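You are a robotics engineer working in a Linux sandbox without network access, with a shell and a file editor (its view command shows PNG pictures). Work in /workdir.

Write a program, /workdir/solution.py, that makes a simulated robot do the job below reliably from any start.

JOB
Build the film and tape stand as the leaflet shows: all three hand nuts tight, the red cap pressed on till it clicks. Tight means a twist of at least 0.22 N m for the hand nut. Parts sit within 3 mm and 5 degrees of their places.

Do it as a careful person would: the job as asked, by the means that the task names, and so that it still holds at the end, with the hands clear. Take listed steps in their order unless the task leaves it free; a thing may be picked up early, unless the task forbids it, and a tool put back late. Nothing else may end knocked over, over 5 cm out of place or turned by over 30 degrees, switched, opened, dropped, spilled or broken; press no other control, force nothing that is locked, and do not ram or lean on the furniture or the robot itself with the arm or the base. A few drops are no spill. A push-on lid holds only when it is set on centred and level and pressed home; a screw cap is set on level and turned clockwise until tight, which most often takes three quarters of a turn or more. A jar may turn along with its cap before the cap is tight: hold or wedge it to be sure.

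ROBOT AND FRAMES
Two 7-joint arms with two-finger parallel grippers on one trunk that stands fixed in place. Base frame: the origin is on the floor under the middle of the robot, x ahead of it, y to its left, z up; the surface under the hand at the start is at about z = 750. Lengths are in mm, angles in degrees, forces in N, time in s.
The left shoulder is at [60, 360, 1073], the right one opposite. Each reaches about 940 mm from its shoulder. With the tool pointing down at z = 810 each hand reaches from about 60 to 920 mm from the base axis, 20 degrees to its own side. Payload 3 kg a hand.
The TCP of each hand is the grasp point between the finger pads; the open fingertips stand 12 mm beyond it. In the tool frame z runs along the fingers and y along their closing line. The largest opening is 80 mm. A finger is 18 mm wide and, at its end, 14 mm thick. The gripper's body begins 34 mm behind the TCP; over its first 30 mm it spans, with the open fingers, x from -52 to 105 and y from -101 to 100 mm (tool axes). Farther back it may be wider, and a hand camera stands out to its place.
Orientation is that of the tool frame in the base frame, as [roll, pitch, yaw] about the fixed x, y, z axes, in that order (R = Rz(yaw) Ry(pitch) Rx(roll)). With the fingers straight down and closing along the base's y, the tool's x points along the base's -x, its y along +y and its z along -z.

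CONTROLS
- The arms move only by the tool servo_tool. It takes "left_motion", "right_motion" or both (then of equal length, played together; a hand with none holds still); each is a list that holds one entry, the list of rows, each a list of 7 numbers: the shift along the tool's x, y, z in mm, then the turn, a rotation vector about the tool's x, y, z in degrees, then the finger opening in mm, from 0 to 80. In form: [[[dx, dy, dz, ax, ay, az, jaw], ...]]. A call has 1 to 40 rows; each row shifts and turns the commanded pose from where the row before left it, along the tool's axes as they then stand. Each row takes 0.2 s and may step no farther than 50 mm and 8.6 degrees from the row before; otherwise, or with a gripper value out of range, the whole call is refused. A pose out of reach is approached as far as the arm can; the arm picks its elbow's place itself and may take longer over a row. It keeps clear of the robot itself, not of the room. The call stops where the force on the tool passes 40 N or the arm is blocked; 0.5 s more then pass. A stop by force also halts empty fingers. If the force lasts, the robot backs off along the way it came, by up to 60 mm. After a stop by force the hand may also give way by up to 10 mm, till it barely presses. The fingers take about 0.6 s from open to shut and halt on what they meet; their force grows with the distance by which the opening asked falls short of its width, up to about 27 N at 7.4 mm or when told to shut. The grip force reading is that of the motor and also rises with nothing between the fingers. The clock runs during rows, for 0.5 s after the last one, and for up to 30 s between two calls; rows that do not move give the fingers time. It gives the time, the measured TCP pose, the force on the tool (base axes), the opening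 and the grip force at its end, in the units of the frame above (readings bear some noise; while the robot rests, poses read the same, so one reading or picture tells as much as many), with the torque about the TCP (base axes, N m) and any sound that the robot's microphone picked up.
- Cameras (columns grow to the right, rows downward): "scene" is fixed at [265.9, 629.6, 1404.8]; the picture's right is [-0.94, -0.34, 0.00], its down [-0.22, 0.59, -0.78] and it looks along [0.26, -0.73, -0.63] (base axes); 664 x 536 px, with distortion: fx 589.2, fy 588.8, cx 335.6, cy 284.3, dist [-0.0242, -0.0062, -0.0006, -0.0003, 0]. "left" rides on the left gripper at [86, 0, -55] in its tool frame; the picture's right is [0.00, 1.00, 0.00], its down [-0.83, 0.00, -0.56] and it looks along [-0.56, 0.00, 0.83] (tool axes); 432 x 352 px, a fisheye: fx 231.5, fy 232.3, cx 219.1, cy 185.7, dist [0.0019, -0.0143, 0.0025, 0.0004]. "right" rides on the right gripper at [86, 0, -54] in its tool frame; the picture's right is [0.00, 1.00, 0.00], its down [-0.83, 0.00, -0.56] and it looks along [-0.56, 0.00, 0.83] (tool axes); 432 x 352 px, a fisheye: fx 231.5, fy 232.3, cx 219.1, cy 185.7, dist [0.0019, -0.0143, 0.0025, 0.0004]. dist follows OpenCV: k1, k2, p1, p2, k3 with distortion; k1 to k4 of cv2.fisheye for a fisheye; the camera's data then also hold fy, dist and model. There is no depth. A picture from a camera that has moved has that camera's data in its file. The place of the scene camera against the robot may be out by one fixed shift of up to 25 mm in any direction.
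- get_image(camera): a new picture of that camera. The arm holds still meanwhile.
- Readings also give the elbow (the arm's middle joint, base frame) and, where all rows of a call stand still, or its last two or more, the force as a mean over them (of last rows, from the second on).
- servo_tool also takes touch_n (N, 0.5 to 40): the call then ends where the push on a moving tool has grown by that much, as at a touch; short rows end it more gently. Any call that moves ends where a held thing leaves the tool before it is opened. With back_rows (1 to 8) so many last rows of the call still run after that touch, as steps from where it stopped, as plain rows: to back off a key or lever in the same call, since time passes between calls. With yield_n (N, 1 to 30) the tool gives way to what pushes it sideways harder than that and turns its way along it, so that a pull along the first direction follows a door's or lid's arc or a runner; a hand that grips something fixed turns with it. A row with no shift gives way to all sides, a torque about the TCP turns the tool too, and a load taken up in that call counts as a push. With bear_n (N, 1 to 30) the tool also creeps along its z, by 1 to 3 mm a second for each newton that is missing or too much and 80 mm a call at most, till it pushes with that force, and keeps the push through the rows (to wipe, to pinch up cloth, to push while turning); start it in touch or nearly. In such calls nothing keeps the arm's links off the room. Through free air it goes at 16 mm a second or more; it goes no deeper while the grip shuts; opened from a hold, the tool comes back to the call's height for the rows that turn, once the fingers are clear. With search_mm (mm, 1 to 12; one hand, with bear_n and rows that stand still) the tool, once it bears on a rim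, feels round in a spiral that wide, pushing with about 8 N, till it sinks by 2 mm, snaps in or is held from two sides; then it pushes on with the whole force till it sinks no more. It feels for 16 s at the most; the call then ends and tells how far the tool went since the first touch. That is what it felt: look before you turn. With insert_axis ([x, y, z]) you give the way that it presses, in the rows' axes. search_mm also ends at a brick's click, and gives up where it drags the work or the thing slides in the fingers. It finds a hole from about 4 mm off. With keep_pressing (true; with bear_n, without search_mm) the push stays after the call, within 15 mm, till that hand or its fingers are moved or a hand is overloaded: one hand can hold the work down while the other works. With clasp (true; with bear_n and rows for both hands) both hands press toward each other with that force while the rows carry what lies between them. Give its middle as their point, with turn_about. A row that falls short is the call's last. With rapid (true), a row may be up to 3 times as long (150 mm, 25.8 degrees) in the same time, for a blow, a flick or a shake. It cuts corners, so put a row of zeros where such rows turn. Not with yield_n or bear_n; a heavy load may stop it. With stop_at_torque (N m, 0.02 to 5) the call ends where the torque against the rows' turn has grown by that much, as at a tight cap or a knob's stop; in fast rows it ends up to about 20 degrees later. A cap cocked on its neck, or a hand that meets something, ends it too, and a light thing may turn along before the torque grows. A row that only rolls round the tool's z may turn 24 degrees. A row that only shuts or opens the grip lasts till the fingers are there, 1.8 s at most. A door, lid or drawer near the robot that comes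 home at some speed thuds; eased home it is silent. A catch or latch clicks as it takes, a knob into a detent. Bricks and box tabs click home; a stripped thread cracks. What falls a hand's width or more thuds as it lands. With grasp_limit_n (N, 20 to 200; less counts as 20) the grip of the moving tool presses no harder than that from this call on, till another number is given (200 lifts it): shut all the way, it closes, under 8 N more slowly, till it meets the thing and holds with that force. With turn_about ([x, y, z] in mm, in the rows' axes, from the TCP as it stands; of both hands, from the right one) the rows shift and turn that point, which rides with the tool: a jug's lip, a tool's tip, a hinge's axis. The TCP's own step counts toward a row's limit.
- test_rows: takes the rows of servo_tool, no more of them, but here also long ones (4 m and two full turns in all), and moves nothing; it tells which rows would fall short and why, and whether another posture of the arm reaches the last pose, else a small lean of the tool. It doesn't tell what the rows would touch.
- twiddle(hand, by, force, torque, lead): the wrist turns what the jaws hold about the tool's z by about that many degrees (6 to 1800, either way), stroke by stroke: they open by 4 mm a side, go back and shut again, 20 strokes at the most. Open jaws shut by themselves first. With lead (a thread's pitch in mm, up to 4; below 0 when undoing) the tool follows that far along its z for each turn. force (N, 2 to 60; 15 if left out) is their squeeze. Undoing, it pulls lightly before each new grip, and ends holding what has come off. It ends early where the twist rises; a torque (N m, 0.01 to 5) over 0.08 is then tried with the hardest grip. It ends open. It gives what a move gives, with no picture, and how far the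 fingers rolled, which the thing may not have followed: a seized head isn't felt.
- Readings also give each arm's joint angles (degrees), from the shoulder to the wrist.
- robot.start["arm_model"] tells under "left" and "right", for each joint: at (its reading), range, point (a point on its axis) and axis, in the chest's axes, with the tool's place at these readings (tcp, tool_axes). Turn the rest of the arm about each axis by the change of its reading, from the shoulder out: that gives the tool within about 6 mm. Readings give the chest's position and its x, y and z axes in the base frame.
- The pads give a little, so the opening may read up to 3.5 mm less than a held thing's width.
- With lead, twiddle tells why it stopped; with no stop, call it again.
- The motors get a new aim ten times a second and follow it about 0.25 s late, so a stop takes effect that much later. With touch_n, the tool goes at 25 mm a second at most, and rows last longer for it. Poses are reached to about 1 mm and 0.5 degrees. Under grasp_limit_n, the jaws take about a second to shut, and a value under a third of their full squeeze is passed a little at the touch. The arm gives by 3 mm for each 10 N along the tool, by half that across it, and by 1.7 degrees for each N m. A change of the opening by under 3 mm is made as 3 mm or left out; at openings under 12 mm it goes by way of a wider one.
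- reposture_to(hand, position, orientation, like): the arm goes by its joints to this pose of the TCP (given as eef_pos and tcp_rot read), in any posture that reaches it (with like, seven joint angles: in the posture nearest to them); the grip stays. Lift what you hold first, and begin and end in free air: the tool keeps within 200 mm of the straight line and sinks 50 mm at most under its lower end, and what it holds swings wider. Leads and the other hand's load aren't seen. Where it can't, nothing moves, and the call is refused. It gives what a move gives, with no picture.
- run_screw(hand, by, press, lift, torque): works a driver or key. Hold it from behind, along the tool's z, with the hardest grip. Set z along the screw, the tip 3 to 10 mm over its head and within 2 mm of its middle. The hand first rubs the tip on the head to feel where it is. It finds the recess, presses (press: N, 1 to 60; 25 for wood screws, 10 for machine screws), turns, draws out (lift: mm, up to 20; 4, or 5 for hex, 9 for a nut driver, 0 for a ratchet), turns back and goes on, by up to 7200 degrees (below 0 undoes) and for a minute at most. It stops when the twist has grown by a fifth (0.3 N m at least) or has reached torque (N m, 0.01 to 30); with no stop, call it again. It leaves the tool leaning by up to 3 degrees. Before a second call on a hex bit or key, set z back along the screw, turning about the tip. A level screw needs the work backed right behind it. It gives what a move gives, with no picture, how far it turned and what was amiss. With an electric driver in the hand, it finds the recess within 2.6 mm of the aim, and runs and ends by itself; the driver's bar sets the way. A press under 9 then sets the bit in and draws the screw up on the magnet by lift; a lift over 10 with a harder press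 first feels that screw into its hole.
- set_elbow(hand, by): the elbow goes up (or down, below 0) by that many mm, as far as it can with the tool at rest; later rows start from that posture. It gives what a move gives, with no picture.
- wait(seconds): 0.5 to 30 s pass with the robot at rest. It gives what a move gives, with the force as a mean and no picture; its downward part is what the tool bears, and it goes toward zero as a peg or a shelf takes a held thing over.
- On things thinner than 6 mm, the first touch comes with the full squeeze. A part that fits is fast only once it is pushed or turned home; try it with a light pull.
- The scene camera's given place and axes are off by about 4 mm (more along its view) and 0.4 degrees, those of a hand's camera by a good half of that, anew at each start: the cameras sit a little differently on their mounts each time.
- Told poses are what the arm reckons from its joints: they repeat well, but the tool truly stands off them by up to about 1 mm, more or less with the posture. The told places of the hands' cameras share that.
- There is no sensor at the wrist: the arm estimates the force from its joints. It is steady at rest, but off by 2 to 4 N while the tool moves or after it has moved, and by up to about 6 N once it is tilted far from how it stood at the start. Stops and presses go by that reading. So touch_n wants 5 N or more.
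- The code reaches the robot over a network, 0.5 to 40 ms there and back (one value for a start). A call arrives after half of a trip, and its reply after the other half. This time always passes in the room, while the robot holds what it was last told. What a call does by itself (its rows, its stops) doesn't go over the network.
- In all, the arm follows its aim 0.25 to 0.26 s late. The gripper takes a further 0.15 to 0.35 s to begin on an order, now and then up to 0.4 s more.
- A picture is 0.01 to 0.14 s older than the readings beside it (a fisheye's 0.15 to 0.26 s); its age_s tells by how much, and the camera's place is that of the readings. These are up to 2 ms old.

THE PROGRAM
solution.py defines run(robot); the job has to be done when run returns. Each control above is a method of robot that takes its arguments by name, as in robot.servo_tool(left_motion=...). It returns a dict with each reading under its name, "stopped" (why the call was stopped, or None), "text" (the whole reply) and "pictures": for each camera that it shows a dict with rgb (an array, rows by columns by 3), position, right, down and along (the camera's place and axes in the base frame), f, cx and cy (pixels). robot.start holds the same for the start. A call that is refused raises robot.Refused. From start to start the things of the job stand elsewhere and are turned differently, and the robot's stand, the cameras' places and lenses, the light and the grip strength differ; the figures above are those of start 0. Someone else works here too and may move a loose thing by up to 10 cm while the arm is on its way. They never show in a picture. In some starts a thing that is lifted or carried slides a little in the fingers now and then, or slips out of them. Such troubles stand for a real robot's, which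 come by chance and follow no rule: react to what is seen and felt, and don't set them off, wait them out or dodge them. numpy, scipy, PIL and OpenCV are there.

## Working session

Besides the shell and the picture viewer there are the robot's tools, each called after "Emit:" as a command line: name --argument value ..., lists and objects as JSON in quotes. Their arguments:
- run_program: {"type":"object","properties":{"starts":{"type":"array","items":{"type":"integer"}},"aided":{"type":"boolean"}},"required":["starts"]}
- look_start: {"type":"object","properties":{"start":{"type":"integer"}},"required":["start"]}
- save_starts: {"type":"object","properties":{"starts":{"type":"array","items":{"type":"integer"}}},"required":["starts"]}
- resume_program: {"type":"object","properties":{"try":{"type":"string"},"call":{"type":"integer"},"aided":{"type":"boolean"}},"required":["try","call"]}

Start 0 reads:
time_s: 0.0
left_eef_pos: [666.1, 144.9, 1073.8]
left_tcp_rot: [-180.0, 0.0, 179.8]
left_force: [0.0, 0.0, 0.0]
left_wrist_torque: [0.0, 0.0, 0.0]
left_gripper_width: 79.9
left_gripper_force: 0.1
left_joint angles: [13.8, 16.6, 6.5, 96.2, -2.0, 67.3, 20.6]
left_elbow: [221.9, 311.0, 1352.0]
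right_eef_pos: [463.3, -272.6, 1013.8]
right_tcp_rot: [-180.0, 0.1, -179.9]
right_force: [0.0, 0.0, 0.0]
right_wrist_torque: [0.0, 0.0, 0.0]
right_gripper_width: 79.9
right_gripper_force: 0.0
right_joint angles: [6.1, -19.3, 6.1, 148.3, 2.5, 50.9, 10.2]
right_elbow: [32.1, -354.0, 1397.9]
chest position: [0.1, -0.1, 1073.0]
chest axes: [[1.0, 0.0, 0.0], [0.0, 1.0, 0.0], [0.0, 0.0, 1.0]]
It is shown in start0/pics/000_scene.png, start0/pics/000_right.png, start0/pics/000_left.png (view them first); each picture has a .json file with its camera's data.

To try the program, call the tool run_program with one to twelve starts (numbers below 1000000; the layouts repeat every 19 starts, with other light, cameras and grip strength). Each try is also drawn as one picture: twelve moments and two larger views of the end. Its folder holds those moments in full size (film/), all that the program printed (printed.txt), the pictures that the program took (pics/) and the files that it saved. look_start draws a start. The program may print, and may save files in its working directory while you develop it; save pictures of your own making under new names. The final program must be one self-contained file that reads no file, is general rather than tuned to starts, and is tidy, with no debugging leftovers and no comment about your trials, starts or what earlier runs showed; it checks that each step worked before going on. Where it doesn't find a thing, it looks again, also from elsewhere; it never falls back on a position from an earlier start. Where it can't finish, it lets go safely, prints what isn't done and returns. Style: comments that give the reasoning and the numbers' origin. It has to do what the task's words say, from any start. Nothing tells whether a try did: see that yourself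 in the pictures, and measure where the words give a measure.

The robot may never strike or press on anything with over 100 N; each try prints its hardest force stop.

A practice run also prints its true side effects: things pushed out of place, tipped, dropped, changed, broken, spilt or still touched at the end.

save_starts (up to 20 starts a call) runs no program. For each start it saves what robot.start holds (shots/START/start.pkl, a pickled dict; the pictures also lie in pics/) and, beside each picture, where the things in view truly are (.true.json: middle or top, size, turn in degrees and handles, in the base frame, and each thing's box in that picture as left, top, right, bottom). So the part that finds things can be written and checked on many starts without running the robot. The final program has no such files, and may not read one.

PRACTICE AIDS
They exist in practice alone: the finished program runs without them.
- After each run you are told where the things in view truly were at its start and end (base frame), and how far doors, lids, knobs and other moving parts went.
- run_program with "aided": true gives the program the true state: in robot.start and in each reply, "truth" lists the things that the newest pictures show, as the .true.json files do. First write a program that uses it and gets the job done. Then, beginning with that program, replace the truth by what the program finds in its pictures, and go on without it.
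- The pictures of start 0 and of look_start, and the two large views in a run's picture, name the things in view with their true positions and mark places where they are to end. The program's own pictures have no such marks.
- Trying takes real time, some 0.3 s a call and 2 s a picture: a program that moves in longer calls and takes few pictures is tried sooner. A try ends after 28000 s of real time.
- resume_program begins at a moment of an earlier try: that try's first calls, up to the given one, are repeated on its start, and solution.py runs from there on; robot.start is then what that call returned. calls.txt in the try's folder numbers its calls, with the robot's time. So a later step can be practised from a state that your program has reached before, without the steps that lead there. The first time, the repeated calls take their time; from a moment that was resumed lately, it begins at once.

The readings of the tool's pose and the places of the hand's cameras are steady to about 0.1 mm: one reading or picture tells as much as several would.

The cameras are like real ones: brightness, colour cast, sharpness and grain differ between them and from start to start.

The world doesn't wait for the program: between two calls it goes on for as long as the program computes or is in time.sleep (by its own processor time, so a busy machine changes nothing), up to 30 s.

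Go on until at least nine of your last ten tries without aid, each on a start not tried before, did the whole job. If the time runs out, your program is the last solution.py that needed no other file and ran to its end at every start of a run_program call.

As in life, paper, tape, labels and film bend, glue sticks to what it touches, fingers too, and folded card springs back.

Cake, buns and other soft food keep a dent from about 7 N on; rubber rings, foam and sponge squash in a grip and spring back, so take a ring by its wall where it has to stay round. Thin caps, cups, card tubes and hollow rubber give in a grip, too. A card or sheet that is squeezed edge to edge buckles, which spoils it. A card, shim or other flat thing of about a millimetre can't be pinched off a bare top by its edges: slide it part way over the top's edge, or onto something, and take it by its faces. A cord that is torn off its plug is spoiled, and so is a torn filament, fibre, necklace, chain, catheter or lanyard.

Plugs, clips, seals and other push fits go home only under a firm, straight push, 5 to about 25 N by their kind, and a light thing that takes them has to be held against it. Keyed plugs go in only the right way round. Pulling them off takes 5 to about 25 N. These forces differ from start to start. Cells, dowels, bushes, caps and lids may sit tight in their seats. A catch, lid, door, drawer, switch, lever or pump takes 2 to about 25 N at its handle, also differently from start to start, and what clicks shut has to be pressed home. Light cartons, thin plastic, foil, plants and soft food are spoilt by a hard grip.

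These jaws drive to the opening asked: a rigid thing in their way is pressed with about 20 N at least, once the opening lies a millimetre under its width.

```bash
cd /workdir; ls -laR . | head -50; cat start0/pics/*.json; nproc; free -g; python3 -c "import cv2, scipy, numpy; print(cv2.__version__, scipy.__version__, numpy.__version__)"
```

```text
.:
total 16
drwxr-xr-x  4 agent agent 4096 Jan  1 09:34 .
drwxr-xr-x 22 root  root  4096 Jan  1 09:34 ..
drwxr-xr-x  2 agent agent 4096 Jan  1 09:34 pics
drwxr-xr-x  3 agent agent 4096 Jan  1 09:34 start0

./pics:
total 8
drwxr-xr-x 2 agent agent 4096 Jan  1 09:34 .
drwxr-xr-x 4 agent agent 4096 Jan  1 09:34 ..

./start0:
total 12
drwxr-xr-x 3 agent agent 4096 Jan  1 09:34 .
drwxr-xr-x 4 agent agent 4096 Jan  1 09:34 ..
drwxr-xr-x 2 agent agent 4096 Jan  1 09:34 pics

./start0/pics:
total 952
drwxr-xr-x 2 agent agent   4096 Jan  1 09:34 .
drwxr-xr-x 3 agent agent   4096 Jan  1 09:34 ..
-rw-r--r-- 1 agent agent    271 Jan  1  1970 000_left.json
-rw-r--r-- 1 agent agent 232635 Jan  1  1970 000_left.png
-rw-r--r-- 1 agent agent    271 Jan  1  1970 000_right.json
-rw-r--r-- 1 agent agent 227740 Jan  1  1970 000_right.png
-rw-r--r-- 1 agent agent    275 Jan  1  1970 000_scene.json
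-rw-r--r-- 1 agent agent 488885 Jan  1  1970 000_scene.png
{"position": [579.8, 145.5, 1128.0], "right": [0.0031, 1.0, -0.0013], "down": [0.8265, -0.0018, 0.5628], "along": [0.5628, -0.0028, -0.8265], "f": 231.5, "cx": 219.1, "cy": 185.7, "fy": 232.3, "dist": [0.0019, -0.0143, 0.0025, 0.0004], "model": "fisheye", "age_s": 0.209}{"position": [377.9, -273.2, 1067.9], "right": [-0.0014, 1.0, -0.001], "down": [0.8253, 0.0017, 0.5648], "along": [0.5648, -0.0001, -0.8253], "f": 231.5, "cx": 219.1, "cy": 185.7, "fy": 232.3, "dist": [0.0019, -0.0143, 0.0025, 0.0004], "model": "fisheye", "age_s": 0.195}{"position": [265.9, 629.6, 1404.8], "right": [-0.9401, -0.341, 0.0], "down": [-0.2155, 0.5941, -0.775], "along": [0.2642, -0.7285, -0.632], "f": 589.2, "cx": 335.6, "cy": 284.3, "fy": 588.8, "dist": [-0.0242, -0.0062, -0.0006, -0.0003, 0], "model": "radial", "age_s": 0.068}2
               total        used        free      shared  buff/cache   available
Mem:               3           0           3           0           0           3
Swap:              0           0           0
4.12.0 1.16.1 2.3.5
```

View /workdir/start0/pics/000_scene.png

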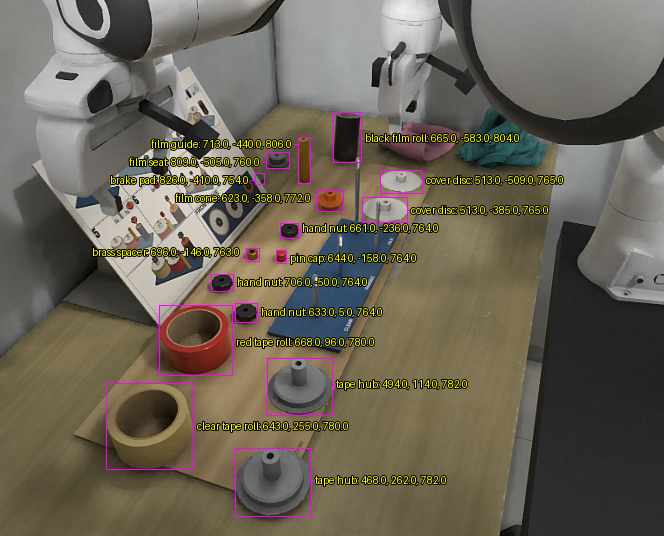

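View /workdir/start0/pics/000_left.png

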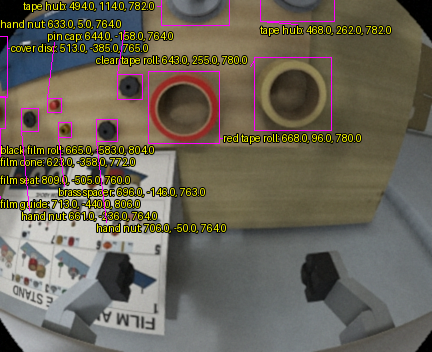

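View /workdir/start0/pics/000_right.png

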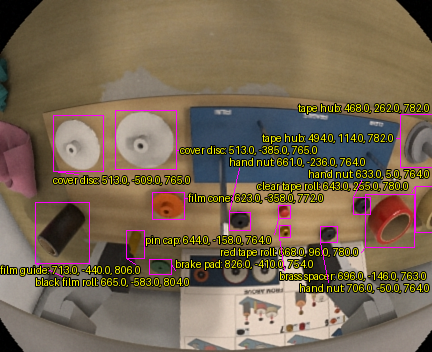

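Emit:
save_starts --starts '[0,1,2,3,4,5,6,7,8,9,10,11,12,13,14,15,16,17,18]'

```text
shots/0: start.pkl, pics/000_scene.true.json, pics/000_right.true.json, pics/000_left.true.json
shots/1: start.pkl, pics/000_scene.true.json, pics/000_right.true.json, pics/000_left.true.json
shots/2: start.pkl, pics/000_scene.true.json, pics/000_right.true.json, pics/000_left.true.json
shots/3: start.pkl, pics/000_scene.true.json, pics/000_right.true.json, pics/000_left.true.json
shots/4: start.pkl, pics/000_scene.true.json, pics/000_right.true.json, pics/000_left.true.json
shots/5: start.pkl, pics/000_scene.true.json, pics/000_right.true.json, pics/000_left.true.json
shots/6: start.pkl, pics/000_scene.true.json, pics/000_right.true.json, pics/000_left.true.json
shots/7: start.pkl, pics/000_scene.true.json, pics/000_right.true.json, pics/000_left.true.json
shots/8: start.pkl, pics/000_scene.true.json, pics/000_right.true.json, pics/000_left.true.json
shots/9: start.pkl, pics/000_scene.true.json, pics/000_right.true.json, pics/000_left.true.json
shots/10: start.pkl, pics/000_scene.true.json, pics/000_right.true.json, pics/000_left.true.json
shots/11: start.pkl, pics/000_scene.true.json, pics/000_right.true.json, pics/000_left.true.json
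shots/12: start.pkl, pics/000_scene.true.json, pics/000_right.true.json, pics/000_left.true.json
shots/13: start.pkl, pics/000_scene.true.json, pics/000_right.true.json, pics/000_left.true.json
shots/14: start.pkl, pics/000_scene.true.json, pics/000_right.true.json, pics/000_left.true.json
shots/15: start.pkl, pics/000_scene.true.json, pics/000_right.true.json, pics/000_left.true.json
shots/16: start.pkl, pics/000_scene.true.json, pics/000_right.true.json, pics/000_left.true.json
shots/17: start.pkl, pics/000_scene.true.json, pics/000_right.true.json, pics/000_left.true.json
shots/18: start.pkl, pics/000_scene.true.json, pics/000_right.true.json, pics/000_left.true.json
```

Emit:
look_start --start 1

```text
time_s: 0.0
left_eef_pos: [636.7, 227.4, 1076.7]
left_tcp_rot: [180.0, 0.0, 179.9]
left_force: [0.0, 0.0, 0.0]
left_wrist_torque: [0.0, 0.0, 0.0]
left_gripper_width: 80.0
left_gripper_force: 0.1
left_joint angles: [7.1, 7.3, 6.1, 108.4, -0.9, 64.3, 13.5]
left_elbow: [180.2, 335.9, 1375.8]
right_eef_pos: [577.9, -308.3, 1038.5]
right_tcp_rot: [-180.0, 0.2, 179.9]
right_force: [0.0, 0.0, 0.0]
right_wrist_torque: [0.0, 0.0, 0.0]
right_gripper_width: 80.0
right_gripper_force: 0.0
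right_joint angles: [4.4, -2.6, 1.3, 126.8, 0.1, 55.7, 5.7]
right_elbow: [127.1, -353.0, 1392.1]
chest position: [-0.2, 0.1, 1073.0]
chest axes: [[1.0, -0.0002, 0.0], [0.0002, 1.0, 0.0], [0.0, 0.0, 1.0]]
pictures: runs/002_start1/pics/000_scene.png, runs/002_start1/pics/000_right.png, runs/002_start1/pics/000_left.png
```

```bash
cd /workdir; ls -R shots/0; cat shots/0/pics/000_scene.true.json; python3 -c "
import pickle
s=pickle.load(open('shots/0/start.pkl','rb'))
for k,v in s.items():
    if k=='pictures':
        for c,p in v.items(): print(c,{a:(b if a!='rgb' else b.shape) for a,b in p.items()})
    else: print(k,':',v)
"
```

```text
shots/0:
pics
start.pkl

shots/0/pics:
000_left.json
000_left.png
000_left.true.json
000_right.json
000_right.png
000_right.true.json
000_scene.json
000_scene.png
000_scene.true.json
{"time_s": 0.0, "things": [{"name": "tape hub", "centre": [494.0, 114.0, 782.0], "size": [92.0, 92.0, 53.0], "yaw": 17.0, "tilt": 0, "foot_top_z": [756.0, 809.0], "box": [267, 358, 332, 415]}, {"name": "clear tape roll", "centre": [643.0, 255.0, 780.0], "size": [100.0, 100.0, 48.0], "yaw": -136.0, "tilt": 0, "foot_top_z": [756.0, 804.0], "box": [106, 383, 193, 469]}, {"name": "cover disc", "centre": [513.0, -385.0, 765.0], "size": [92.0, 92.0, 19.0], "yaw": -90.0, "tilt": 0, "foot_top_z": [756.0, 775.0], "box": [362, 197, 407, 222]}, {"name": "tape hub", "centre": [468.0, 262.0, 782.0], "size": [92.0, 92.0, 53.0], "yaw": 77.0, "tilt": 0, "foot_top_z": [756.0, 809.0], "box": [235, 448, 311, 516]}, {"name": "red tape roll", "centre": [668.0, 96.0, 780.0], "size": [100.0, 100.0, 48.0], "yaw": -90.0, "tilt": 0, "foot_top_z": [756.0, 804.0], "box": [159, 305, 232, 375]}, {"name": "cover disc", "centre": [513.0, -509.0, 765.0], "size": [92.0, 92.0, 19.0], "yaw":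 -90.0, "tilt": 0, "foot_top_z": [756.0, 775.0], "box": [380, 170, 422, 193]}, {"name": "brake pad", "centre": [826.0, -410.0, 754.0], "size": [48.0, 48.0, 8.0], "yaw": 131.0, "tilt": 0, "foot_top_z": [750.0, 758.0], "box": [255, 173, 264, 184]}, {"name": "film seat", "centre": [809.0, -505.0, 760.0], "size": [54.0, 54.0, 21.0], "yaw": 152.0, "tilt": 0, "foot_top_z": [750.0, 771.0], "box": [266, 152, 289, 168]}, {"name": "black film roll", "centre": [665.0, -583.0, 804.0], "size": [56.0, 56.0, 100.0], "yaw": -39.0, "tilt": 12, "foot_top_z": [748.0, 861.0], "box": [333, 112, 361, 162]}, {"name": "film cone", "centre": [623.0, -358.0, 772.0], "size": [54.0, 54.0, 33.0], "yaw": -90.0, "tilt": 0, "foot_top_z": [756.0, 789.0], "box": [317, 190, 343, 211]}, {"name": "brass spacer", "centre": [696.0, -146.0, 763.0], "size": [20.0, 20.0, 14.0], "yaw": 25.0, "tilt": 0, "foot_top_z": [756.0, 770.0], "box": [246, 248, 259, 261]}, {"name": "film guide", "centre": [713.0, -440.0, 806.0], "size": [22.0, 22.0, 100.0], "yaw": -90.0, "tilt": 0, "foot_top_z": [756.0, 856.0], "box": [298, 137, 310, 183]}, {"name": "pin cap", "centre": [644.0, -158.0, 764.0], "size": [18.0, 18.0, 17.0], "yaw": -131.0, "tilt": 0, "foot_top_z": [756.0, 773.0], "box": [276, 250, 286, 263]}, {"name": "hand nut", "centre": [633.0, 5.0, 764.0], "size": [34.0, 34.0, 17.0], "yaw": -90.0, "tilt": 0, "foot_top_z": [756.0, 773.0], "box": [235, 303, 257, 322]}, {"name": "hand nut", "centre": [661.0, -236.0, 764.0], "size": [34.0, 34.0, 17.0], "yaw": 102.0, "tilt": 0, "foot_top_z": [756.0, 773.0], "box": [280, 223, 298, 238]}, {"name": "hand nut", "centre": [706.0, -50.0, 764.0], "size": [34.0, 34.0, 17.0], "yaw": 162.0, "tilt": 0, "foot_top_z": [756.0, 773.0], "box": [211, 274, 233, 291]}]}stopped : None
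text : time_s: 0.0
left_eef_pos: [666.1, 144.9, 1073.8]
left_tcp_rot: [-180.0, 0.0, 179.8]
left_force: [0.0, 0.0, 0.0]
left_wrist_torque: [0.0, 0.0, 0.0]
left_gripper_width: 79.9
left_gripper_force: 0.1
left_joint angles: [13.8, 16.6, 6.5, 96.2, -2.0, 67.3, 20.6]
left_elbow: [221.9, 311.0, 1352.0]
right_eef_pos: [463.3, -272.6, 1013.8]
right_tcp_rot: [-180.0, 0.1, -179.9]
right_force: [0.0, 0.0, 0.0]
right_wrist_torque: [0.0, 0.0, 0.0]
right_gripper_width: 79.9
right_gripper_force: 0.0
right_joint angles: [6.1, -19.3, 6.1, 148.3, 2.5, 50.9, 10.2]
right_elbow: [32.1, -354.0, 1397.9]
chest position: [0.1, -0.1, 1073.0]
chest axes: [[1.0, 0.0, 0.0], [0.0, 1.0, 0.0], [0.0, 0.0, 1.0]]
time_s : 0.0
left_eef_pos : [666.1, 144.9, 1073.8]
left_tcp_rot : [-180.0, 0.0, 179.8]
left_force : [0.0, 0.0, 0.0]
left_wrist_torque : [0.0, 0.0, 0.0]
left_gripper_width : 79.9
left_gripper_force : 0.1
left_joint angles : [13.8, 16.6, 6.5, 96.2, -2.0, 67.3, 20.6]
left_elbow : [221.9, 311.0, 1352.0]
right_eef_pos : [463.3, -272.6, 1013.8]
right_tcp_rot : [-180.0, 0.1, -179.9]
right_force : [0.0, 0.0, 0.0]
right_wrist_torque : [0.0, 0.0, 0.0]
right_gripper_width : 79.9
right_gripper_force : 0.0
right_joint angles : [6.1, -19.3, 6.1, 148.3, 2.5, 50.9, 10.2]
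right_elbow : [32.1, -354.0, 1397.9]
chest position : [0.1, -0.1, 1073.0]
chest axes : [[1.0, 0.0, 0.0], [0.0, 1.0, 0.0], [0.0, 0.0, 1.0]]
scene {'position': array([ 265.9,  629.6, 1404.8]), 'right': array([-0.9401, -0.341 ,  0.    ]), 'down': array([-0.2155,  0.5941, -0.775 ]), 'along': array([ 0.2642, -0.7285, -0.632 ]), 'f': 589.2, 'cx': 335.6, 'cy': 284.3, 'fy': 588.8, 'dist': array([-0.0242, -0.0062, -0.0006, -0.0003,  0.    ]), 'model': 'radial', 'age_s': 0.068, 'rgb': (536, 664, 3)}
right {'position': array([ 377.9, -273.2, 1067.9]), 'right': array([-0.0014,  1.    , -0.001 ]), 'down': array([0.8253, 0.0017, 0.5648]), 'along': array([ 5.648e-01, -1.000e-04, -8.253e-01]), 'f': 231.5, 'cx': 219.1, 'cy': 185.7, 'fy': 232.3, 'dist': array([ 0.0019, -0.0143,  0.0025,  0.0004]), 'model': 'fisheye', 'age_s': 0.195, 'rgb': (352, 432, 3)}
left {'position': array([ 579.8,  145.5, 1128. ]), 'right': array([ 0.0031,  1.    , -0.0013]), 'down': array([ 0.8265, -0.0018,  0.5628]), 'along': array([ 0.5628, -0.0028, -0.8265]), 'f': 231.5, 'cx': 219.1, 'cy': 185.7, 'fy': 232.3, 'dist': array([ 0.0019, -0.0143,  0.0025,  0.0004]), 'model': 'fisheye', 'age_s': 0.209, 'rgb': (352, 432, 3)}
arm_model : {'left': {'at': [13.76, 16.59, 6.55, 96.16, -1.99, 67.33, 20.61], 'range': [[-164.0, 164.0], [-99.0, 99.0], [-164.0, 164.0], [6.0, 174.0], [-164.0, 164.0], [-33.0, 179.0], [-209.0, 119.0]], 'point': [[60.0, 360.0, 0.0], [60.0, 360.0, 0.0], [147.6, 338.5, 302.9], [221.7, 310.7, 279.5], [583.7, 176.2, 207.8], [583.7, 176.2, 207.8], [666.0, 144.9, 100.8]], 'axis': [[0.0, 0.0, -1.0], [0.2378, 0.9713, 0.0], [-0.2772, 0.0679, -0.9584], [0.3425, 0.939, -0.0326], [-0.8627, 0.328, 0.3848], [0.3552, 0.9348, -0.0005], [-0.0004, 0.0007, 1.0]], 'slides': [False, False, False, False, False, False, False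], 'tcp': [666.0, 144.8, 0.8], 'tool_axes': [[-1.0, 0.0034, -0.0004], [0.0034, 1.0, -0.0007], [0.0004, -0.0007, -1.0]]}, 'right': {'at': [6.13, -19.34, 6.09, 148.26, 2.52, 50.87, 10.2], 'range': [[-164.0, 164.0], [-99.0, 99.0], [-164.0, 164.0], [6.0, 174.0], [-164.0, 164.0], [-33.0, 179.0], [-209.0, 119.0]], 'point': [[60.0, -360.0, 0.0], [60.0, -360.0, 0.0], [-44.0, -371.2, 298.2], [32.0, -354.2, 325.3], [376.1, -288.2, 147.8], [376.1, -288.2, 147.8], [462.9, -272.6, 41.0]], 'axis': [[0.0, 0.0, 1.0], [-0.1067, 0.9943, 0.0], [-0.3292, -0.0353, 0.9436], [-0.2056, 0.978, -0.0351], [0.7648, 0.1382, -0.6293], [-0.1786, 0.9839, -0.001], [0.0026, -0.0005, -1.0]], 'slides': [False, False, False, False, False, False, False], 'tcp': [463.2, -272.6, -59.0], 'tool_axes': [[-1.0, -0.0016, -0.0026], [-0.0016, 1.0, -0.0005], [0.0026, -0.0005, -1.0]]}}
```

View /workdir/runs/002_start1/pics/000_scene.png

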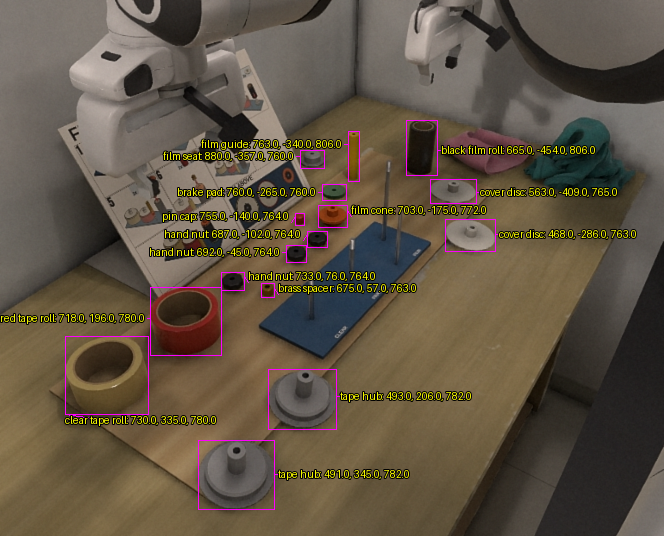

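```bash
cd /workdir; cat > tools_list.py <<'E'
import json,pickle,numpy as np
for s in range(19):
    d={}
    for c in ['scene','left','right']:
        t=json.load(open(f'shots/{s}/pics/000_{c}.true.json'))
        for th in t['things']:
            d[(th['name'],tuple(th['centre']))]=th
    st=pickle.load(open(f'shots/{s}/start.pkl','rb'))
    print('--',s,len(d),st['left_eef_pos'],st['right_eef_pos'],st['pictures']['scene']['position'],st['pictures']['scene']['rgb'].shape,st['pictures']['left']['rgb'].shape,st['pictures']['left']['f'], [k for k in t if k not in('things','time_s')])
    print('   '+'; '.join(f"{k[0]} {int(k[1][0])},{int(k[1][1])},{int(v['foot_top_z'][0])}"+(f" TILT{v['tilt']}" if v['tilt'] else '') for k,v in sorted(d.items())))
E
python3 tools_list.py
```

```text
-- 0 16 [666.1, 144.9, 1073.8] [463.3, -272.6, 1013.8] [ 265.9  629.6 1404.8] (536, 664, 3) (352, 432, 3) 231.5 []
   black film roll 665,-583,748 TILT12; brake pad 826,-410,750; brass spacer 696,-146,756; clear tape roll 643,255,756; cover disc 513,-509,756; cover disc 513,-385,756; film cone 623,-358,756; film guide 713,-440,756; film seat 809,-505,750; hand nut 633,5,756; hand nut 661,-236,756; hand nut 706,-50,756; pin cap 644,-158,756; red tape roll 668,96,756; tape hub 468,262,756; tape hub 494,114,756
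-- 1 16 [636.7, 227.4, 1076.7] [577.9, -308.3, 1038.5] [ 166.9  657.1 1411.8] (536, 664, 3) (352, 432, 3) 231.5 []
   black film roll 665,-454,756; brake pad 760,-265,756; brass spacer 675,57,756; clear tape roll 730,335,756; cover disc 468,-286,749 TILT5; cover disc 563,-409,756; film cone 703,-175,756; film guide 763,-340,756; film seat 880,-357,750; hand nut 687,-102,756; hand nut 692,-45,756; hand nut 733,76,756; pin cap 755,-140,756; red tape roll 718,196,756; tape hub 491,345,748 TILT7; tape hub 493,206,749 TILT7
-- 2 16 [620.9, 299.9, 1065.1] [546.1, -254.7, 1104.8] [ 388.2  164.6 1879.7] (536, 664, 3) (352, 432, 3) 231.5 []
   black film roll 739,-398,756; brake pad 851,-372,750 TILT14; brass spacer 769,-137,756; clear tape roll 768,378,756; cover disc 522,-226,750 TILT5; cover disc 613,-359,756; film cone 723,-208,756; film guide 813,-290,756; film seat 733,-295,756; hand nut 765,-39,756; hand nut 797,120,756; hand nut 802,37,756; pin cap 791,-87,756; red tape roll 768,246,756; tape hub 569,456,748 TILT6; tape hub 584,320,756
-- 3 16 [514.1, 161.6, 998.2] [471.1, -317.3, 1051.2] [ 320.3  133.9 1823. ] (536, 664, 3) (352, 432, 3) 231.5 []
   black film roll 706,-517,756; brake pad 872,-444,750; brass spacer 692,-154,756; clear tape roll 806,303,749 TILT6; cover disc 563,-459,756; cover disc 563,-335,756; film cone 684,-303,756; film guide 763,-390,756; film seat 686,-429,756; hand nut 674,45,756; hand nut 686,-18,756; hand nut 724,-101,756; pin cap 756,0,756; red tape roll 713,162,756; tape hub 535,324,756; tape hub 573,150,756
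-- 4 16 [663.2, 213.1, 1052.9] [452.1, -250.3, 1088.7] [ 197.5  708.  1471.5] (536, 664, 3) (352, 432, 3) 231.5 []
   black film roll 612,-463,756; brake pad 653,-339,756; brass spacer 661,-11,756; clear tape roll 721,335,756; cover disc 513,-409,756; cover disc 513,-285,756; film cone 623,-258,756; film guide 713,-340,756; film seat 737,-412,756; hand nut 630,-162,756; hand nut 709,-16,756; hand nut 714,-83,756; pin cap 718,-150,756; red tape roll 685,194,756; tape hub 454,400,749 TILT7; tape hub 523,200,756
-- 5 16 [601.5, 101.2, 1081.3] [602.9, -320.7, 1055.9] [ -13.6  685.3 1238.4] (536, 664, 3) (352, 432, 3) 231.5 []
   black film roll 608,-545,756; brake pad 710,-365,756; brass spacer 703,-306,756; clear tape roll 681,241,756; cover disc 513,-509,756; cover disc 513,-385,756; film cone 623,-358,756; film guide 713,-440,756; film seat 786,-502,750; hand nut 680,8,756; hand nut 690,-246,756; hand nut 709,-64,756; pin cap 709,-169,756; red tape roll 668,96,756; tape hub 417,121,748 TILT5; tape hub 480,293,748 TILT8
-- 6 16 [605.9, 282.8, 1061.4] [584.0, -114.7, 1066.0] [  -5.1  655.4 1436.6] (536, 664, 3) (352, 432, 3) 231.5 []
   black film roll 626,-354,756; brake pad 811,-283,750; brass spacer 629,1,756; clear tape roll 652,454,756; cover disc 502,-181,756; cover disc 513,-309,756; film cone 623,-158,756; film guide 713,-240,756; film seat 614,-249,756; hand nut 672,66,756; hand nut 690,136,756; hand nut 717,-22,756; pin cap 621,168,756; red tape roll 656,302,756; tape hub 476,307,756; tape hub 502,464,756
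-- 7 16 [626.4, 253.8, 1089.7] [502.8, -202.0, 1046.1] [ 375.7  229.8 1830.4] (536, 664, 3) (352, 432, 3) 231.5 []
   black film roll 725,-384,756; brake pad 901,-259,750; brass spacer 760,-34,756; clear tape roll 739,399,756; cover disc 516,-234,749 TILT5; cover disc 611,-384,756; film cone 723,-208,756; film guide 813,-290,756; film seat 844,-372,756; hand nut 715,2,756; hand nut 779,139,756; hand nut 820,61,756; pin cap 776,-105,756; red tape roll 768,246,756; tape hub 586,439,756; tape hub 594,304,756
-- 8 16 [653.5, 211.0, 1068.6] [532.6, -225.9, 1059.0] [ 131.7  658.7 1305. ] (536, 664, 3) (352, 432, 3) 231.5 []
   black film roll 752,-465,756; brake pad 940,-326,750; brass spacer 764,-164,756; clear tape roll 732,349,756; cover disc 613,-409,756; cover disc 613,-285,756; film cone 723,-258,756; film guide 813,-340,756; film seat 733,-345,756; hand nut 757,110,756; hand nut 766,-14,756; hand nut 820,-51,756; pin cap 714,16,756; red tape roll 768,196,756; tape hub 526,325,748 TILT5; tape hub 623,200,756
-- 9 16 [614.9, 219.2, 1013.1] [617.8, -285.7, 1024.2] [ 137.7  655.  1413.6] (536, 664, 3) (352, 432, 3) 231.5 []
   black film roll 652,-500,756; brake pad 710,-315,756; brass spacer 703,-196,756; clear tape roll 723,293,756; cover disc 513,-459,756; cover disc 513,-335,756; film cone 703,-93,756; film guide 713,-390,756; film seat 813,-439,750; hand nut 623,-230,756; hand nut 637,34,756; hand nut 694,7,756; pin cap 643,-85,756; red tape roll 668,146,756; tape hub 489,328,756; tape hub 523,150,756
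-- 10 16 [647.4, 257.8, 1011.0] [546.9, -269.0, 1022.9] [ 169.1 -356.8 2139.4] (536, 664, 3) (352, 432, 3) 231.5 []
   black film roll 658,-432,756; brake pad 763,-410,749 TILT9; brass spacer 669,117,756; clear tape roll 706,355,756; cover disc 513,-285,756; cover disc 514,-447,756; film cone 623,-258,756; film guide 713,-340,756; film seat 633,-345,756; hand nut 643,45,756; hand nut 708,-45,756; hand nut 717,28,756; pin cap 647,-124,756; red tape roll 646,205,756; tape hub 477,210,756; tape hub 529,355,756
-- 11 16 [576.0, 301.4, 1044.8] [569.8, -286.9, 1061.9] [ 219.5   19.6 1866.8] (536, 664, 3) (352, 432, 3) 231.5 []
   black film roll 736,-482,748 TILT10; brake pad 800,-341,750; brass spacer 614,16,756; clear tape roll 733,349,756; cover disc 513,-409,756; cover disc 513,-285,756; film cone 634,-198,756; film guide 713,-340,756; film seat 626,-361,756; hand nut 623,91,756; hand nut 692,-102,756; hand nut 705,80,756; pin cap 691,2,756; red tape roll 668,196,756; tape hub 419,212,749 TILT5; tape hub 439,343,748 TILT7
-- 12 16 [553.9, 122.9, 1071.1] [554.6, -315.4, 1004.2] [ 375.7 -236.6 1814.8] (536, 664, 3) (352, 432, 3) 231.5 []
   black film roll 683,-512,756; brake pad 760,-315,756; brass spacer 781,-19,756; clear tape roll 755,293,756; cover disc 560,-483,756; cover disc 563,-335,756; film cone 673,-308,756; film guide 763,-390,756; film seat 831,-398,750; hand nut 686,-105,756; hand nut 768,-86,756; hand nut 770,-149,756; pin cap 685,-206,756; red tape roll 718,146,756; tape hub 531,149,756; tape hub 579,287,756
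-- 13 16 [514.8, 170.7, 1075.5] [527.1, -234.0, 1054.5] [ 143.1  649.9 1289.3] (536, 664, 3) (352, 432, 3) 231.5 []
   black film roll 729,-495,756; brake pad 738,-314,756; brass spacer 712,-209,756; clear tape roll 718,278,756; cover disc 563,-459,756; cover disc 563,-335,756; film cone 697,-133,756; film guide 763,-390,756; film seat 817,-412,749 TILT8; hand nut 698,-18,756; hand nut 726,55,756; hand nut 751,-9,756; pin cap 700,-249,756; red tape roll 718,146,756; tape hub 536,172,756; tape hub 544,311,756
-- 14 16 [536.7, 245.4, 1095.9] [545.1, -274.2, 1012.4] [  -2.1  589.4 1377.1] (536, 664, 3) (352, 432, 3) 231.5 []
   black film roll 669,-485,749 TILT10; brake pad 637,-357,756; brass spacer 616,23,756; clear tape roll 733,327,756; cover disc 513,-285,756; cover disc 514,-454,756; film cone 644,-220,756; film guide 713,-340,756; film seat 787,-405,750; hand nut 633,105,756; hand nut 646,-79,756; hand nut 703,100,756; pin cap 668,-39,756; red tape roll 668,196,756; tape hub 439,321,749 TILT7; tape hub 523,200,756
-- 15 16 [555.8, 174.1, 1029.1] [487.0, -219.5, 1008.8] [ 223.8 -201.6 2178.8] (536, 664, 3) (352, 432, 3) 231.5 []
   black film roll 735,-500,756; brake pad 858,-346,750; brass spacer 763,-159,756; clear tape roll 781,296,756; cover disc 546,-485,756; cover disc 563,-335,756; film cone 680,-114,756; film guide 763,-390,756; film seat 683,-395,756; hand nut 683,55,756; hand nut 741,54,756; hand nut 757,-39,756; pin cap 742,-224,756; red tape roll 718,146,756; tape hub 500,347,747 TILT7; tape hub 573,150,756
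-- 16 16 [486.1, 253.0, 1062.8] [577.5, -239.5, 1004.9] [ 200.8  765.  1187.2] (536, 664, 3) (352, 432, 3) 231.5 []
   black film roll 719,-445,756; brake pad 883,-361,750; brass spacer 702,-12,756; clear tape roll 640,330,756; cover disc 563,-409,756; cover disc 563,-285,756; film cone 700,-107,756; film guide 763,-340,756; film seat 741,-281,756; hand nut 702,158,756; hand nut 758,152,756; hand nut 772,-85,756; pin cap 748,-10,756; red tape roll 783,308,756; tape hub 508,336,756; tape hub 573,200,756
-- 17 16 [561.7, 160.8, 1085.9] [503.0, -300.2, 1043.2] [ 218.8  737.  1168.9] (536, 664, 3) (352, 432, 3) 231.5 []
   black film roll 611,-567,756; brake pad 809,-477,750; brass spacer 622,-165,756; clear tape roll 668,228,756; cover disc 507,-544,756; cover disc 513,-385,756; film cone 623,-358,756; film guide 713,-440,756; film seat 633,-445,756; hand nut 662,-230,756; hand nut 671,-22,756; hand nut 708,-171,756; pin cap 724,-123,756; red tape roll 668,96,756; tape hub 427,93,750 TILT5; tape hub 451,267,756
-- 18 16 [505.7, 182.2, 1067.6] [553.7, -217.4, 1010.1] [-168.1  865.3 1559.4] (536, 664, 3) (352, 432, 3) 231.5 []
   black film roll 763,-434,748 TILT10; brake pad 824,-346,750; brass spacer 616,-44,756; clear tape roll 757,349,749 TILT6; cover disc 513,-409,756; cover disc 513,-285,756; film cone 708,-112,756; film guide 713,-340,756; film seat 627,-271,756; hand nut 637,-183,756; hand nut 662,93,756; hand nut 675,-26,756; pin cap 722,-27,756; red tape roll 668,196,756; tape hub 508,384,756; tape hub 523,200,756
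```

```bash
cd /workdir; python3 -c "
import pickle,numpy as np,cv2
ims=[]
for s in range(19):
    st=pickle.load(open(f'shots/{s}/start.pkl','rb'))
    im=cv2.resize(st['pictures']['scene']['rgb'],(498,402),interpolation=cv2.INTER_AREA)
    cv2.putText(im,str(s),(5,25),0,1,(255,255,0),2)
    ims.append(im)
ims.append(ims[0]*0)
for k in range(2):
    a=ims[k*10:k*10+10]+[ims[0]*0]*2
    cv2.imwrite(f'pics/all{k}.png',np.vstack([np.hstack(a[i*4:i*4+4]) for i in range(3)])[...,::-1])
"
```

```text
(no output)
```

View /workdir/pics/all0.png

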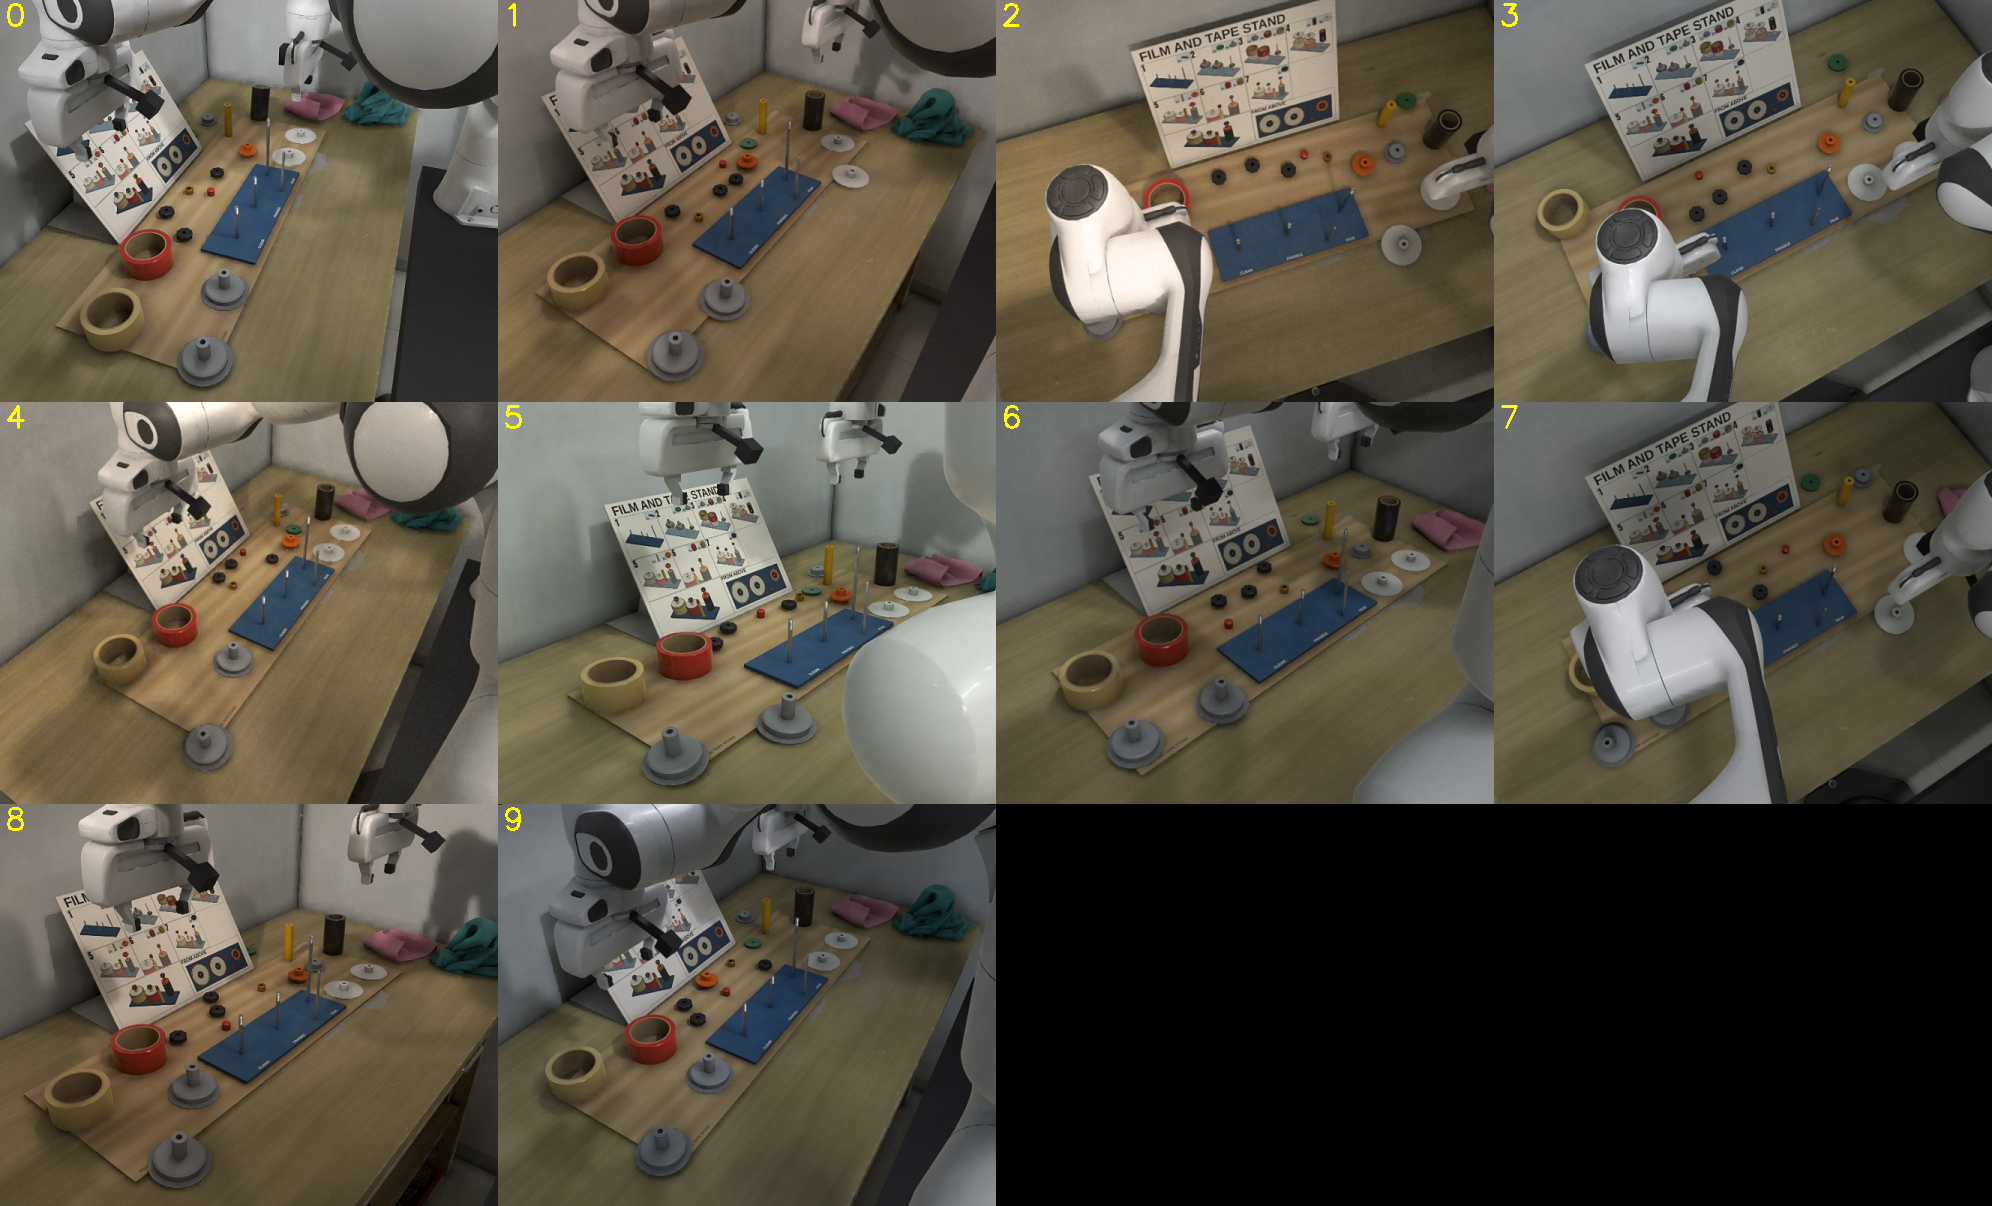

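View /workdir/pics/all1.png

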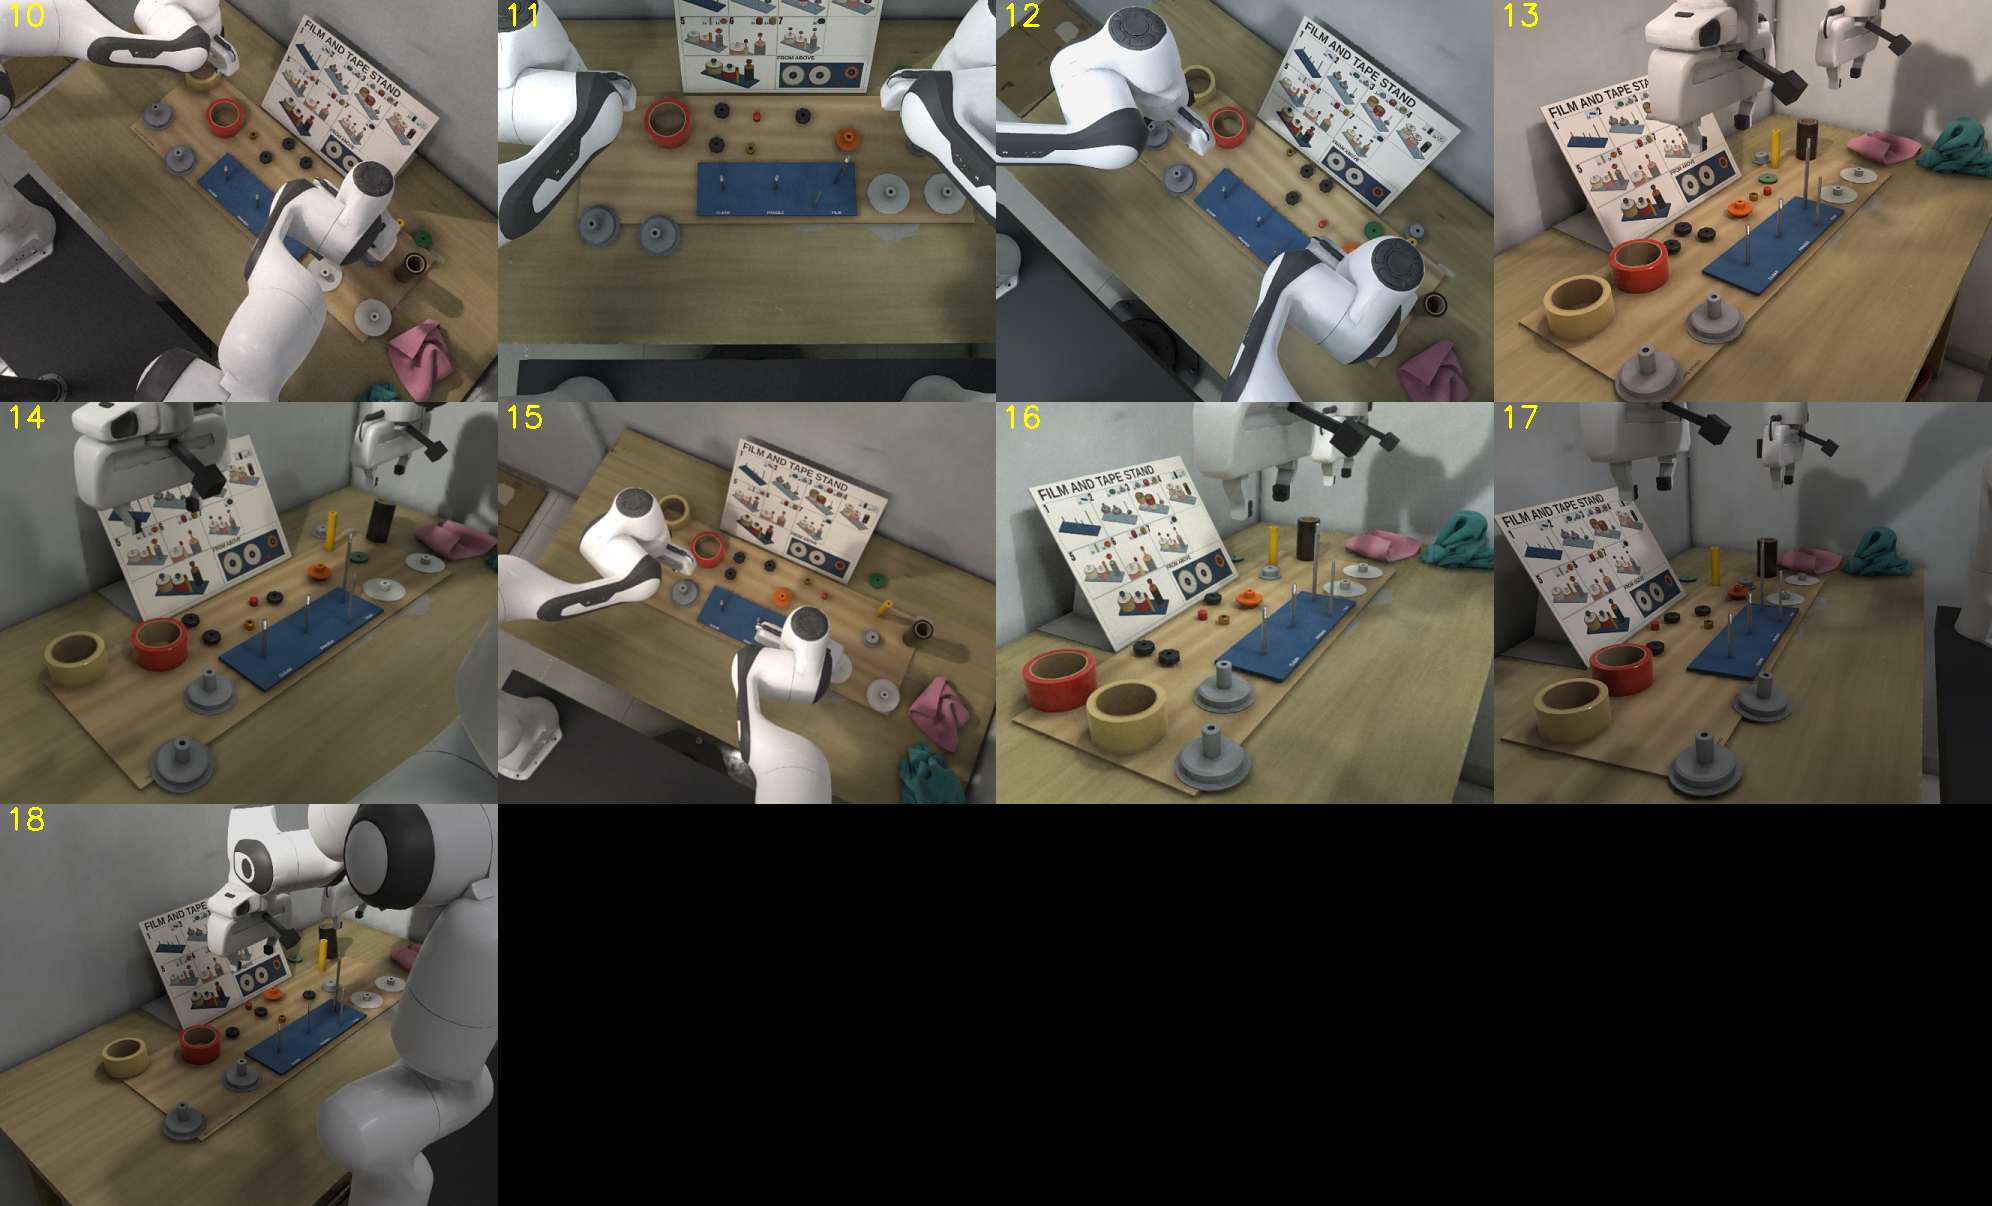

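```bash
mkdir -p /workdir/dev; cd /workdir; cat > dev/geo.py <<'E'
import numpy as np, cv2, pickle, json
from scipy.spatial.transform import Rotation as Rot
def cam_R(p): return np.array([p['right'],p['down'],p['along']],float)
def project(p,X):
    X=np.atleast_2d(np.asarray(X,float)); c=(X-np.asarray(p['position']))@cam_R(p).T
    d=p['dist']
    if p['model']=='fisheye':
        r=np.hypot(c[:,0],c[:,1]); th=np.arctan2(r,c[:,2]); t2=th*th
        td=th*(1+t2*(d[0]+t2*(d[1]+t2*(d[2]+t2*d[3]))))
        s=td/np.maximum(r,1e-9); x,y=c[:,0]*s,c[:,1]*s
    else:
        x,y=c[:,0]/c[:,2],c[:,1]/c[:,2]; r2=x*x+y*y
        k=1+r2*(d[0]+r2*(d[1]+r2*d[4]))
        x,y=x*k+2*d[2]*x*y+d[3]*(r2+2*x*x), y*k+d[2]*(r2+2*y*y)+2*d[3]*x*y
    return np.stack([p['f']*x+p['cx'],p['fy']*y+p['cy']],1)
def rays(p,uv):
    uv=np.atleast_2d(np.asarray(uv,float)); x=(uv[:,0]-p['cx'])/p['f']; y=(uv[:,1]-p['cy'])/p['fy']; d=p['dist']
    if p['model']=='fisheye':
        td=np.hypot(x,y); th=td.copy()
        for _ in range(8):
            t2=th*th; th=td/(1+t2*(d[0]+t2*(d[1]+t2*(d[2]+t2*d[3]))))
        s=np.sin(th)/np.maximum(td,1e-9); c=np.stack([x*s,y*s,np.cos(th)],1)
    else:
        q=cv2.undistortPoints(np.stack([x,y],1)[:,None],np.eye(3),np.array(d))[:,0]
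        c=np.c_[q,np.ones(len(q))]; c/=np.linalg.norm(c,axis=1)[:,None]
    return c@cam_R(p)
def on_plane(p,uv,z):
    r=rays(p,uv); o=np.asarray(p['position']); return o+r*((z-o[2])/r[:,2])[:,None]
def load(path):
    p=json.load(open(path+'.json')); p['rgb']=cv2.imread(path+'.png')[...,::-1].copy(); return p
def start(s): return pickle.load(open(f'/workdir/shots/{s}/start.pkl','rb'))
def tri(ps,uvs):
    A=np.zeros((3,3));b=np.zeros(3)
    for p,uv in zip(ps,uvs):
        r=rays(p,uv)[0];M=np.eye(3)-np.outer(r,r);A+=M;b+=M@np.asarray(p['position'])
    return np.linalg.solve(A,b)
E
python3 -c "
import sys; sys.path.insert(0,'dev')
from geo import *
p=start(11)['pictures']['scene']
k=4/3
for n,uv,z in [('leaf BL',(683-498,494-402),750),('leaf BR',(867-498,494-402),750),('base',(698-498,564-402),766),('base',(857-498,564-402),766),('base',(698-498,617-402),766),('base',(857-498,617-402),766),('board',(578-498,625-402),756),('board',(974-498,625-402),756),('board',(600-498,499-402),756)]:
    print(n,on_plane(p,np.array(uv)*k,z).round())
"
```

```text
leaf BL [[783. 175. 750.]]
leaf BR [[ 785. -251.  750.]]
base [[607. 134. 766.]]
base [[ 607. -216.  766.]]
base [[486. 131. 766.]]
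base [[ 487. -211.  766.]]
board [[470. 392. 756.]]
board [[ 472. -467.  756.]]
board [[768. 365. 756.]]
```

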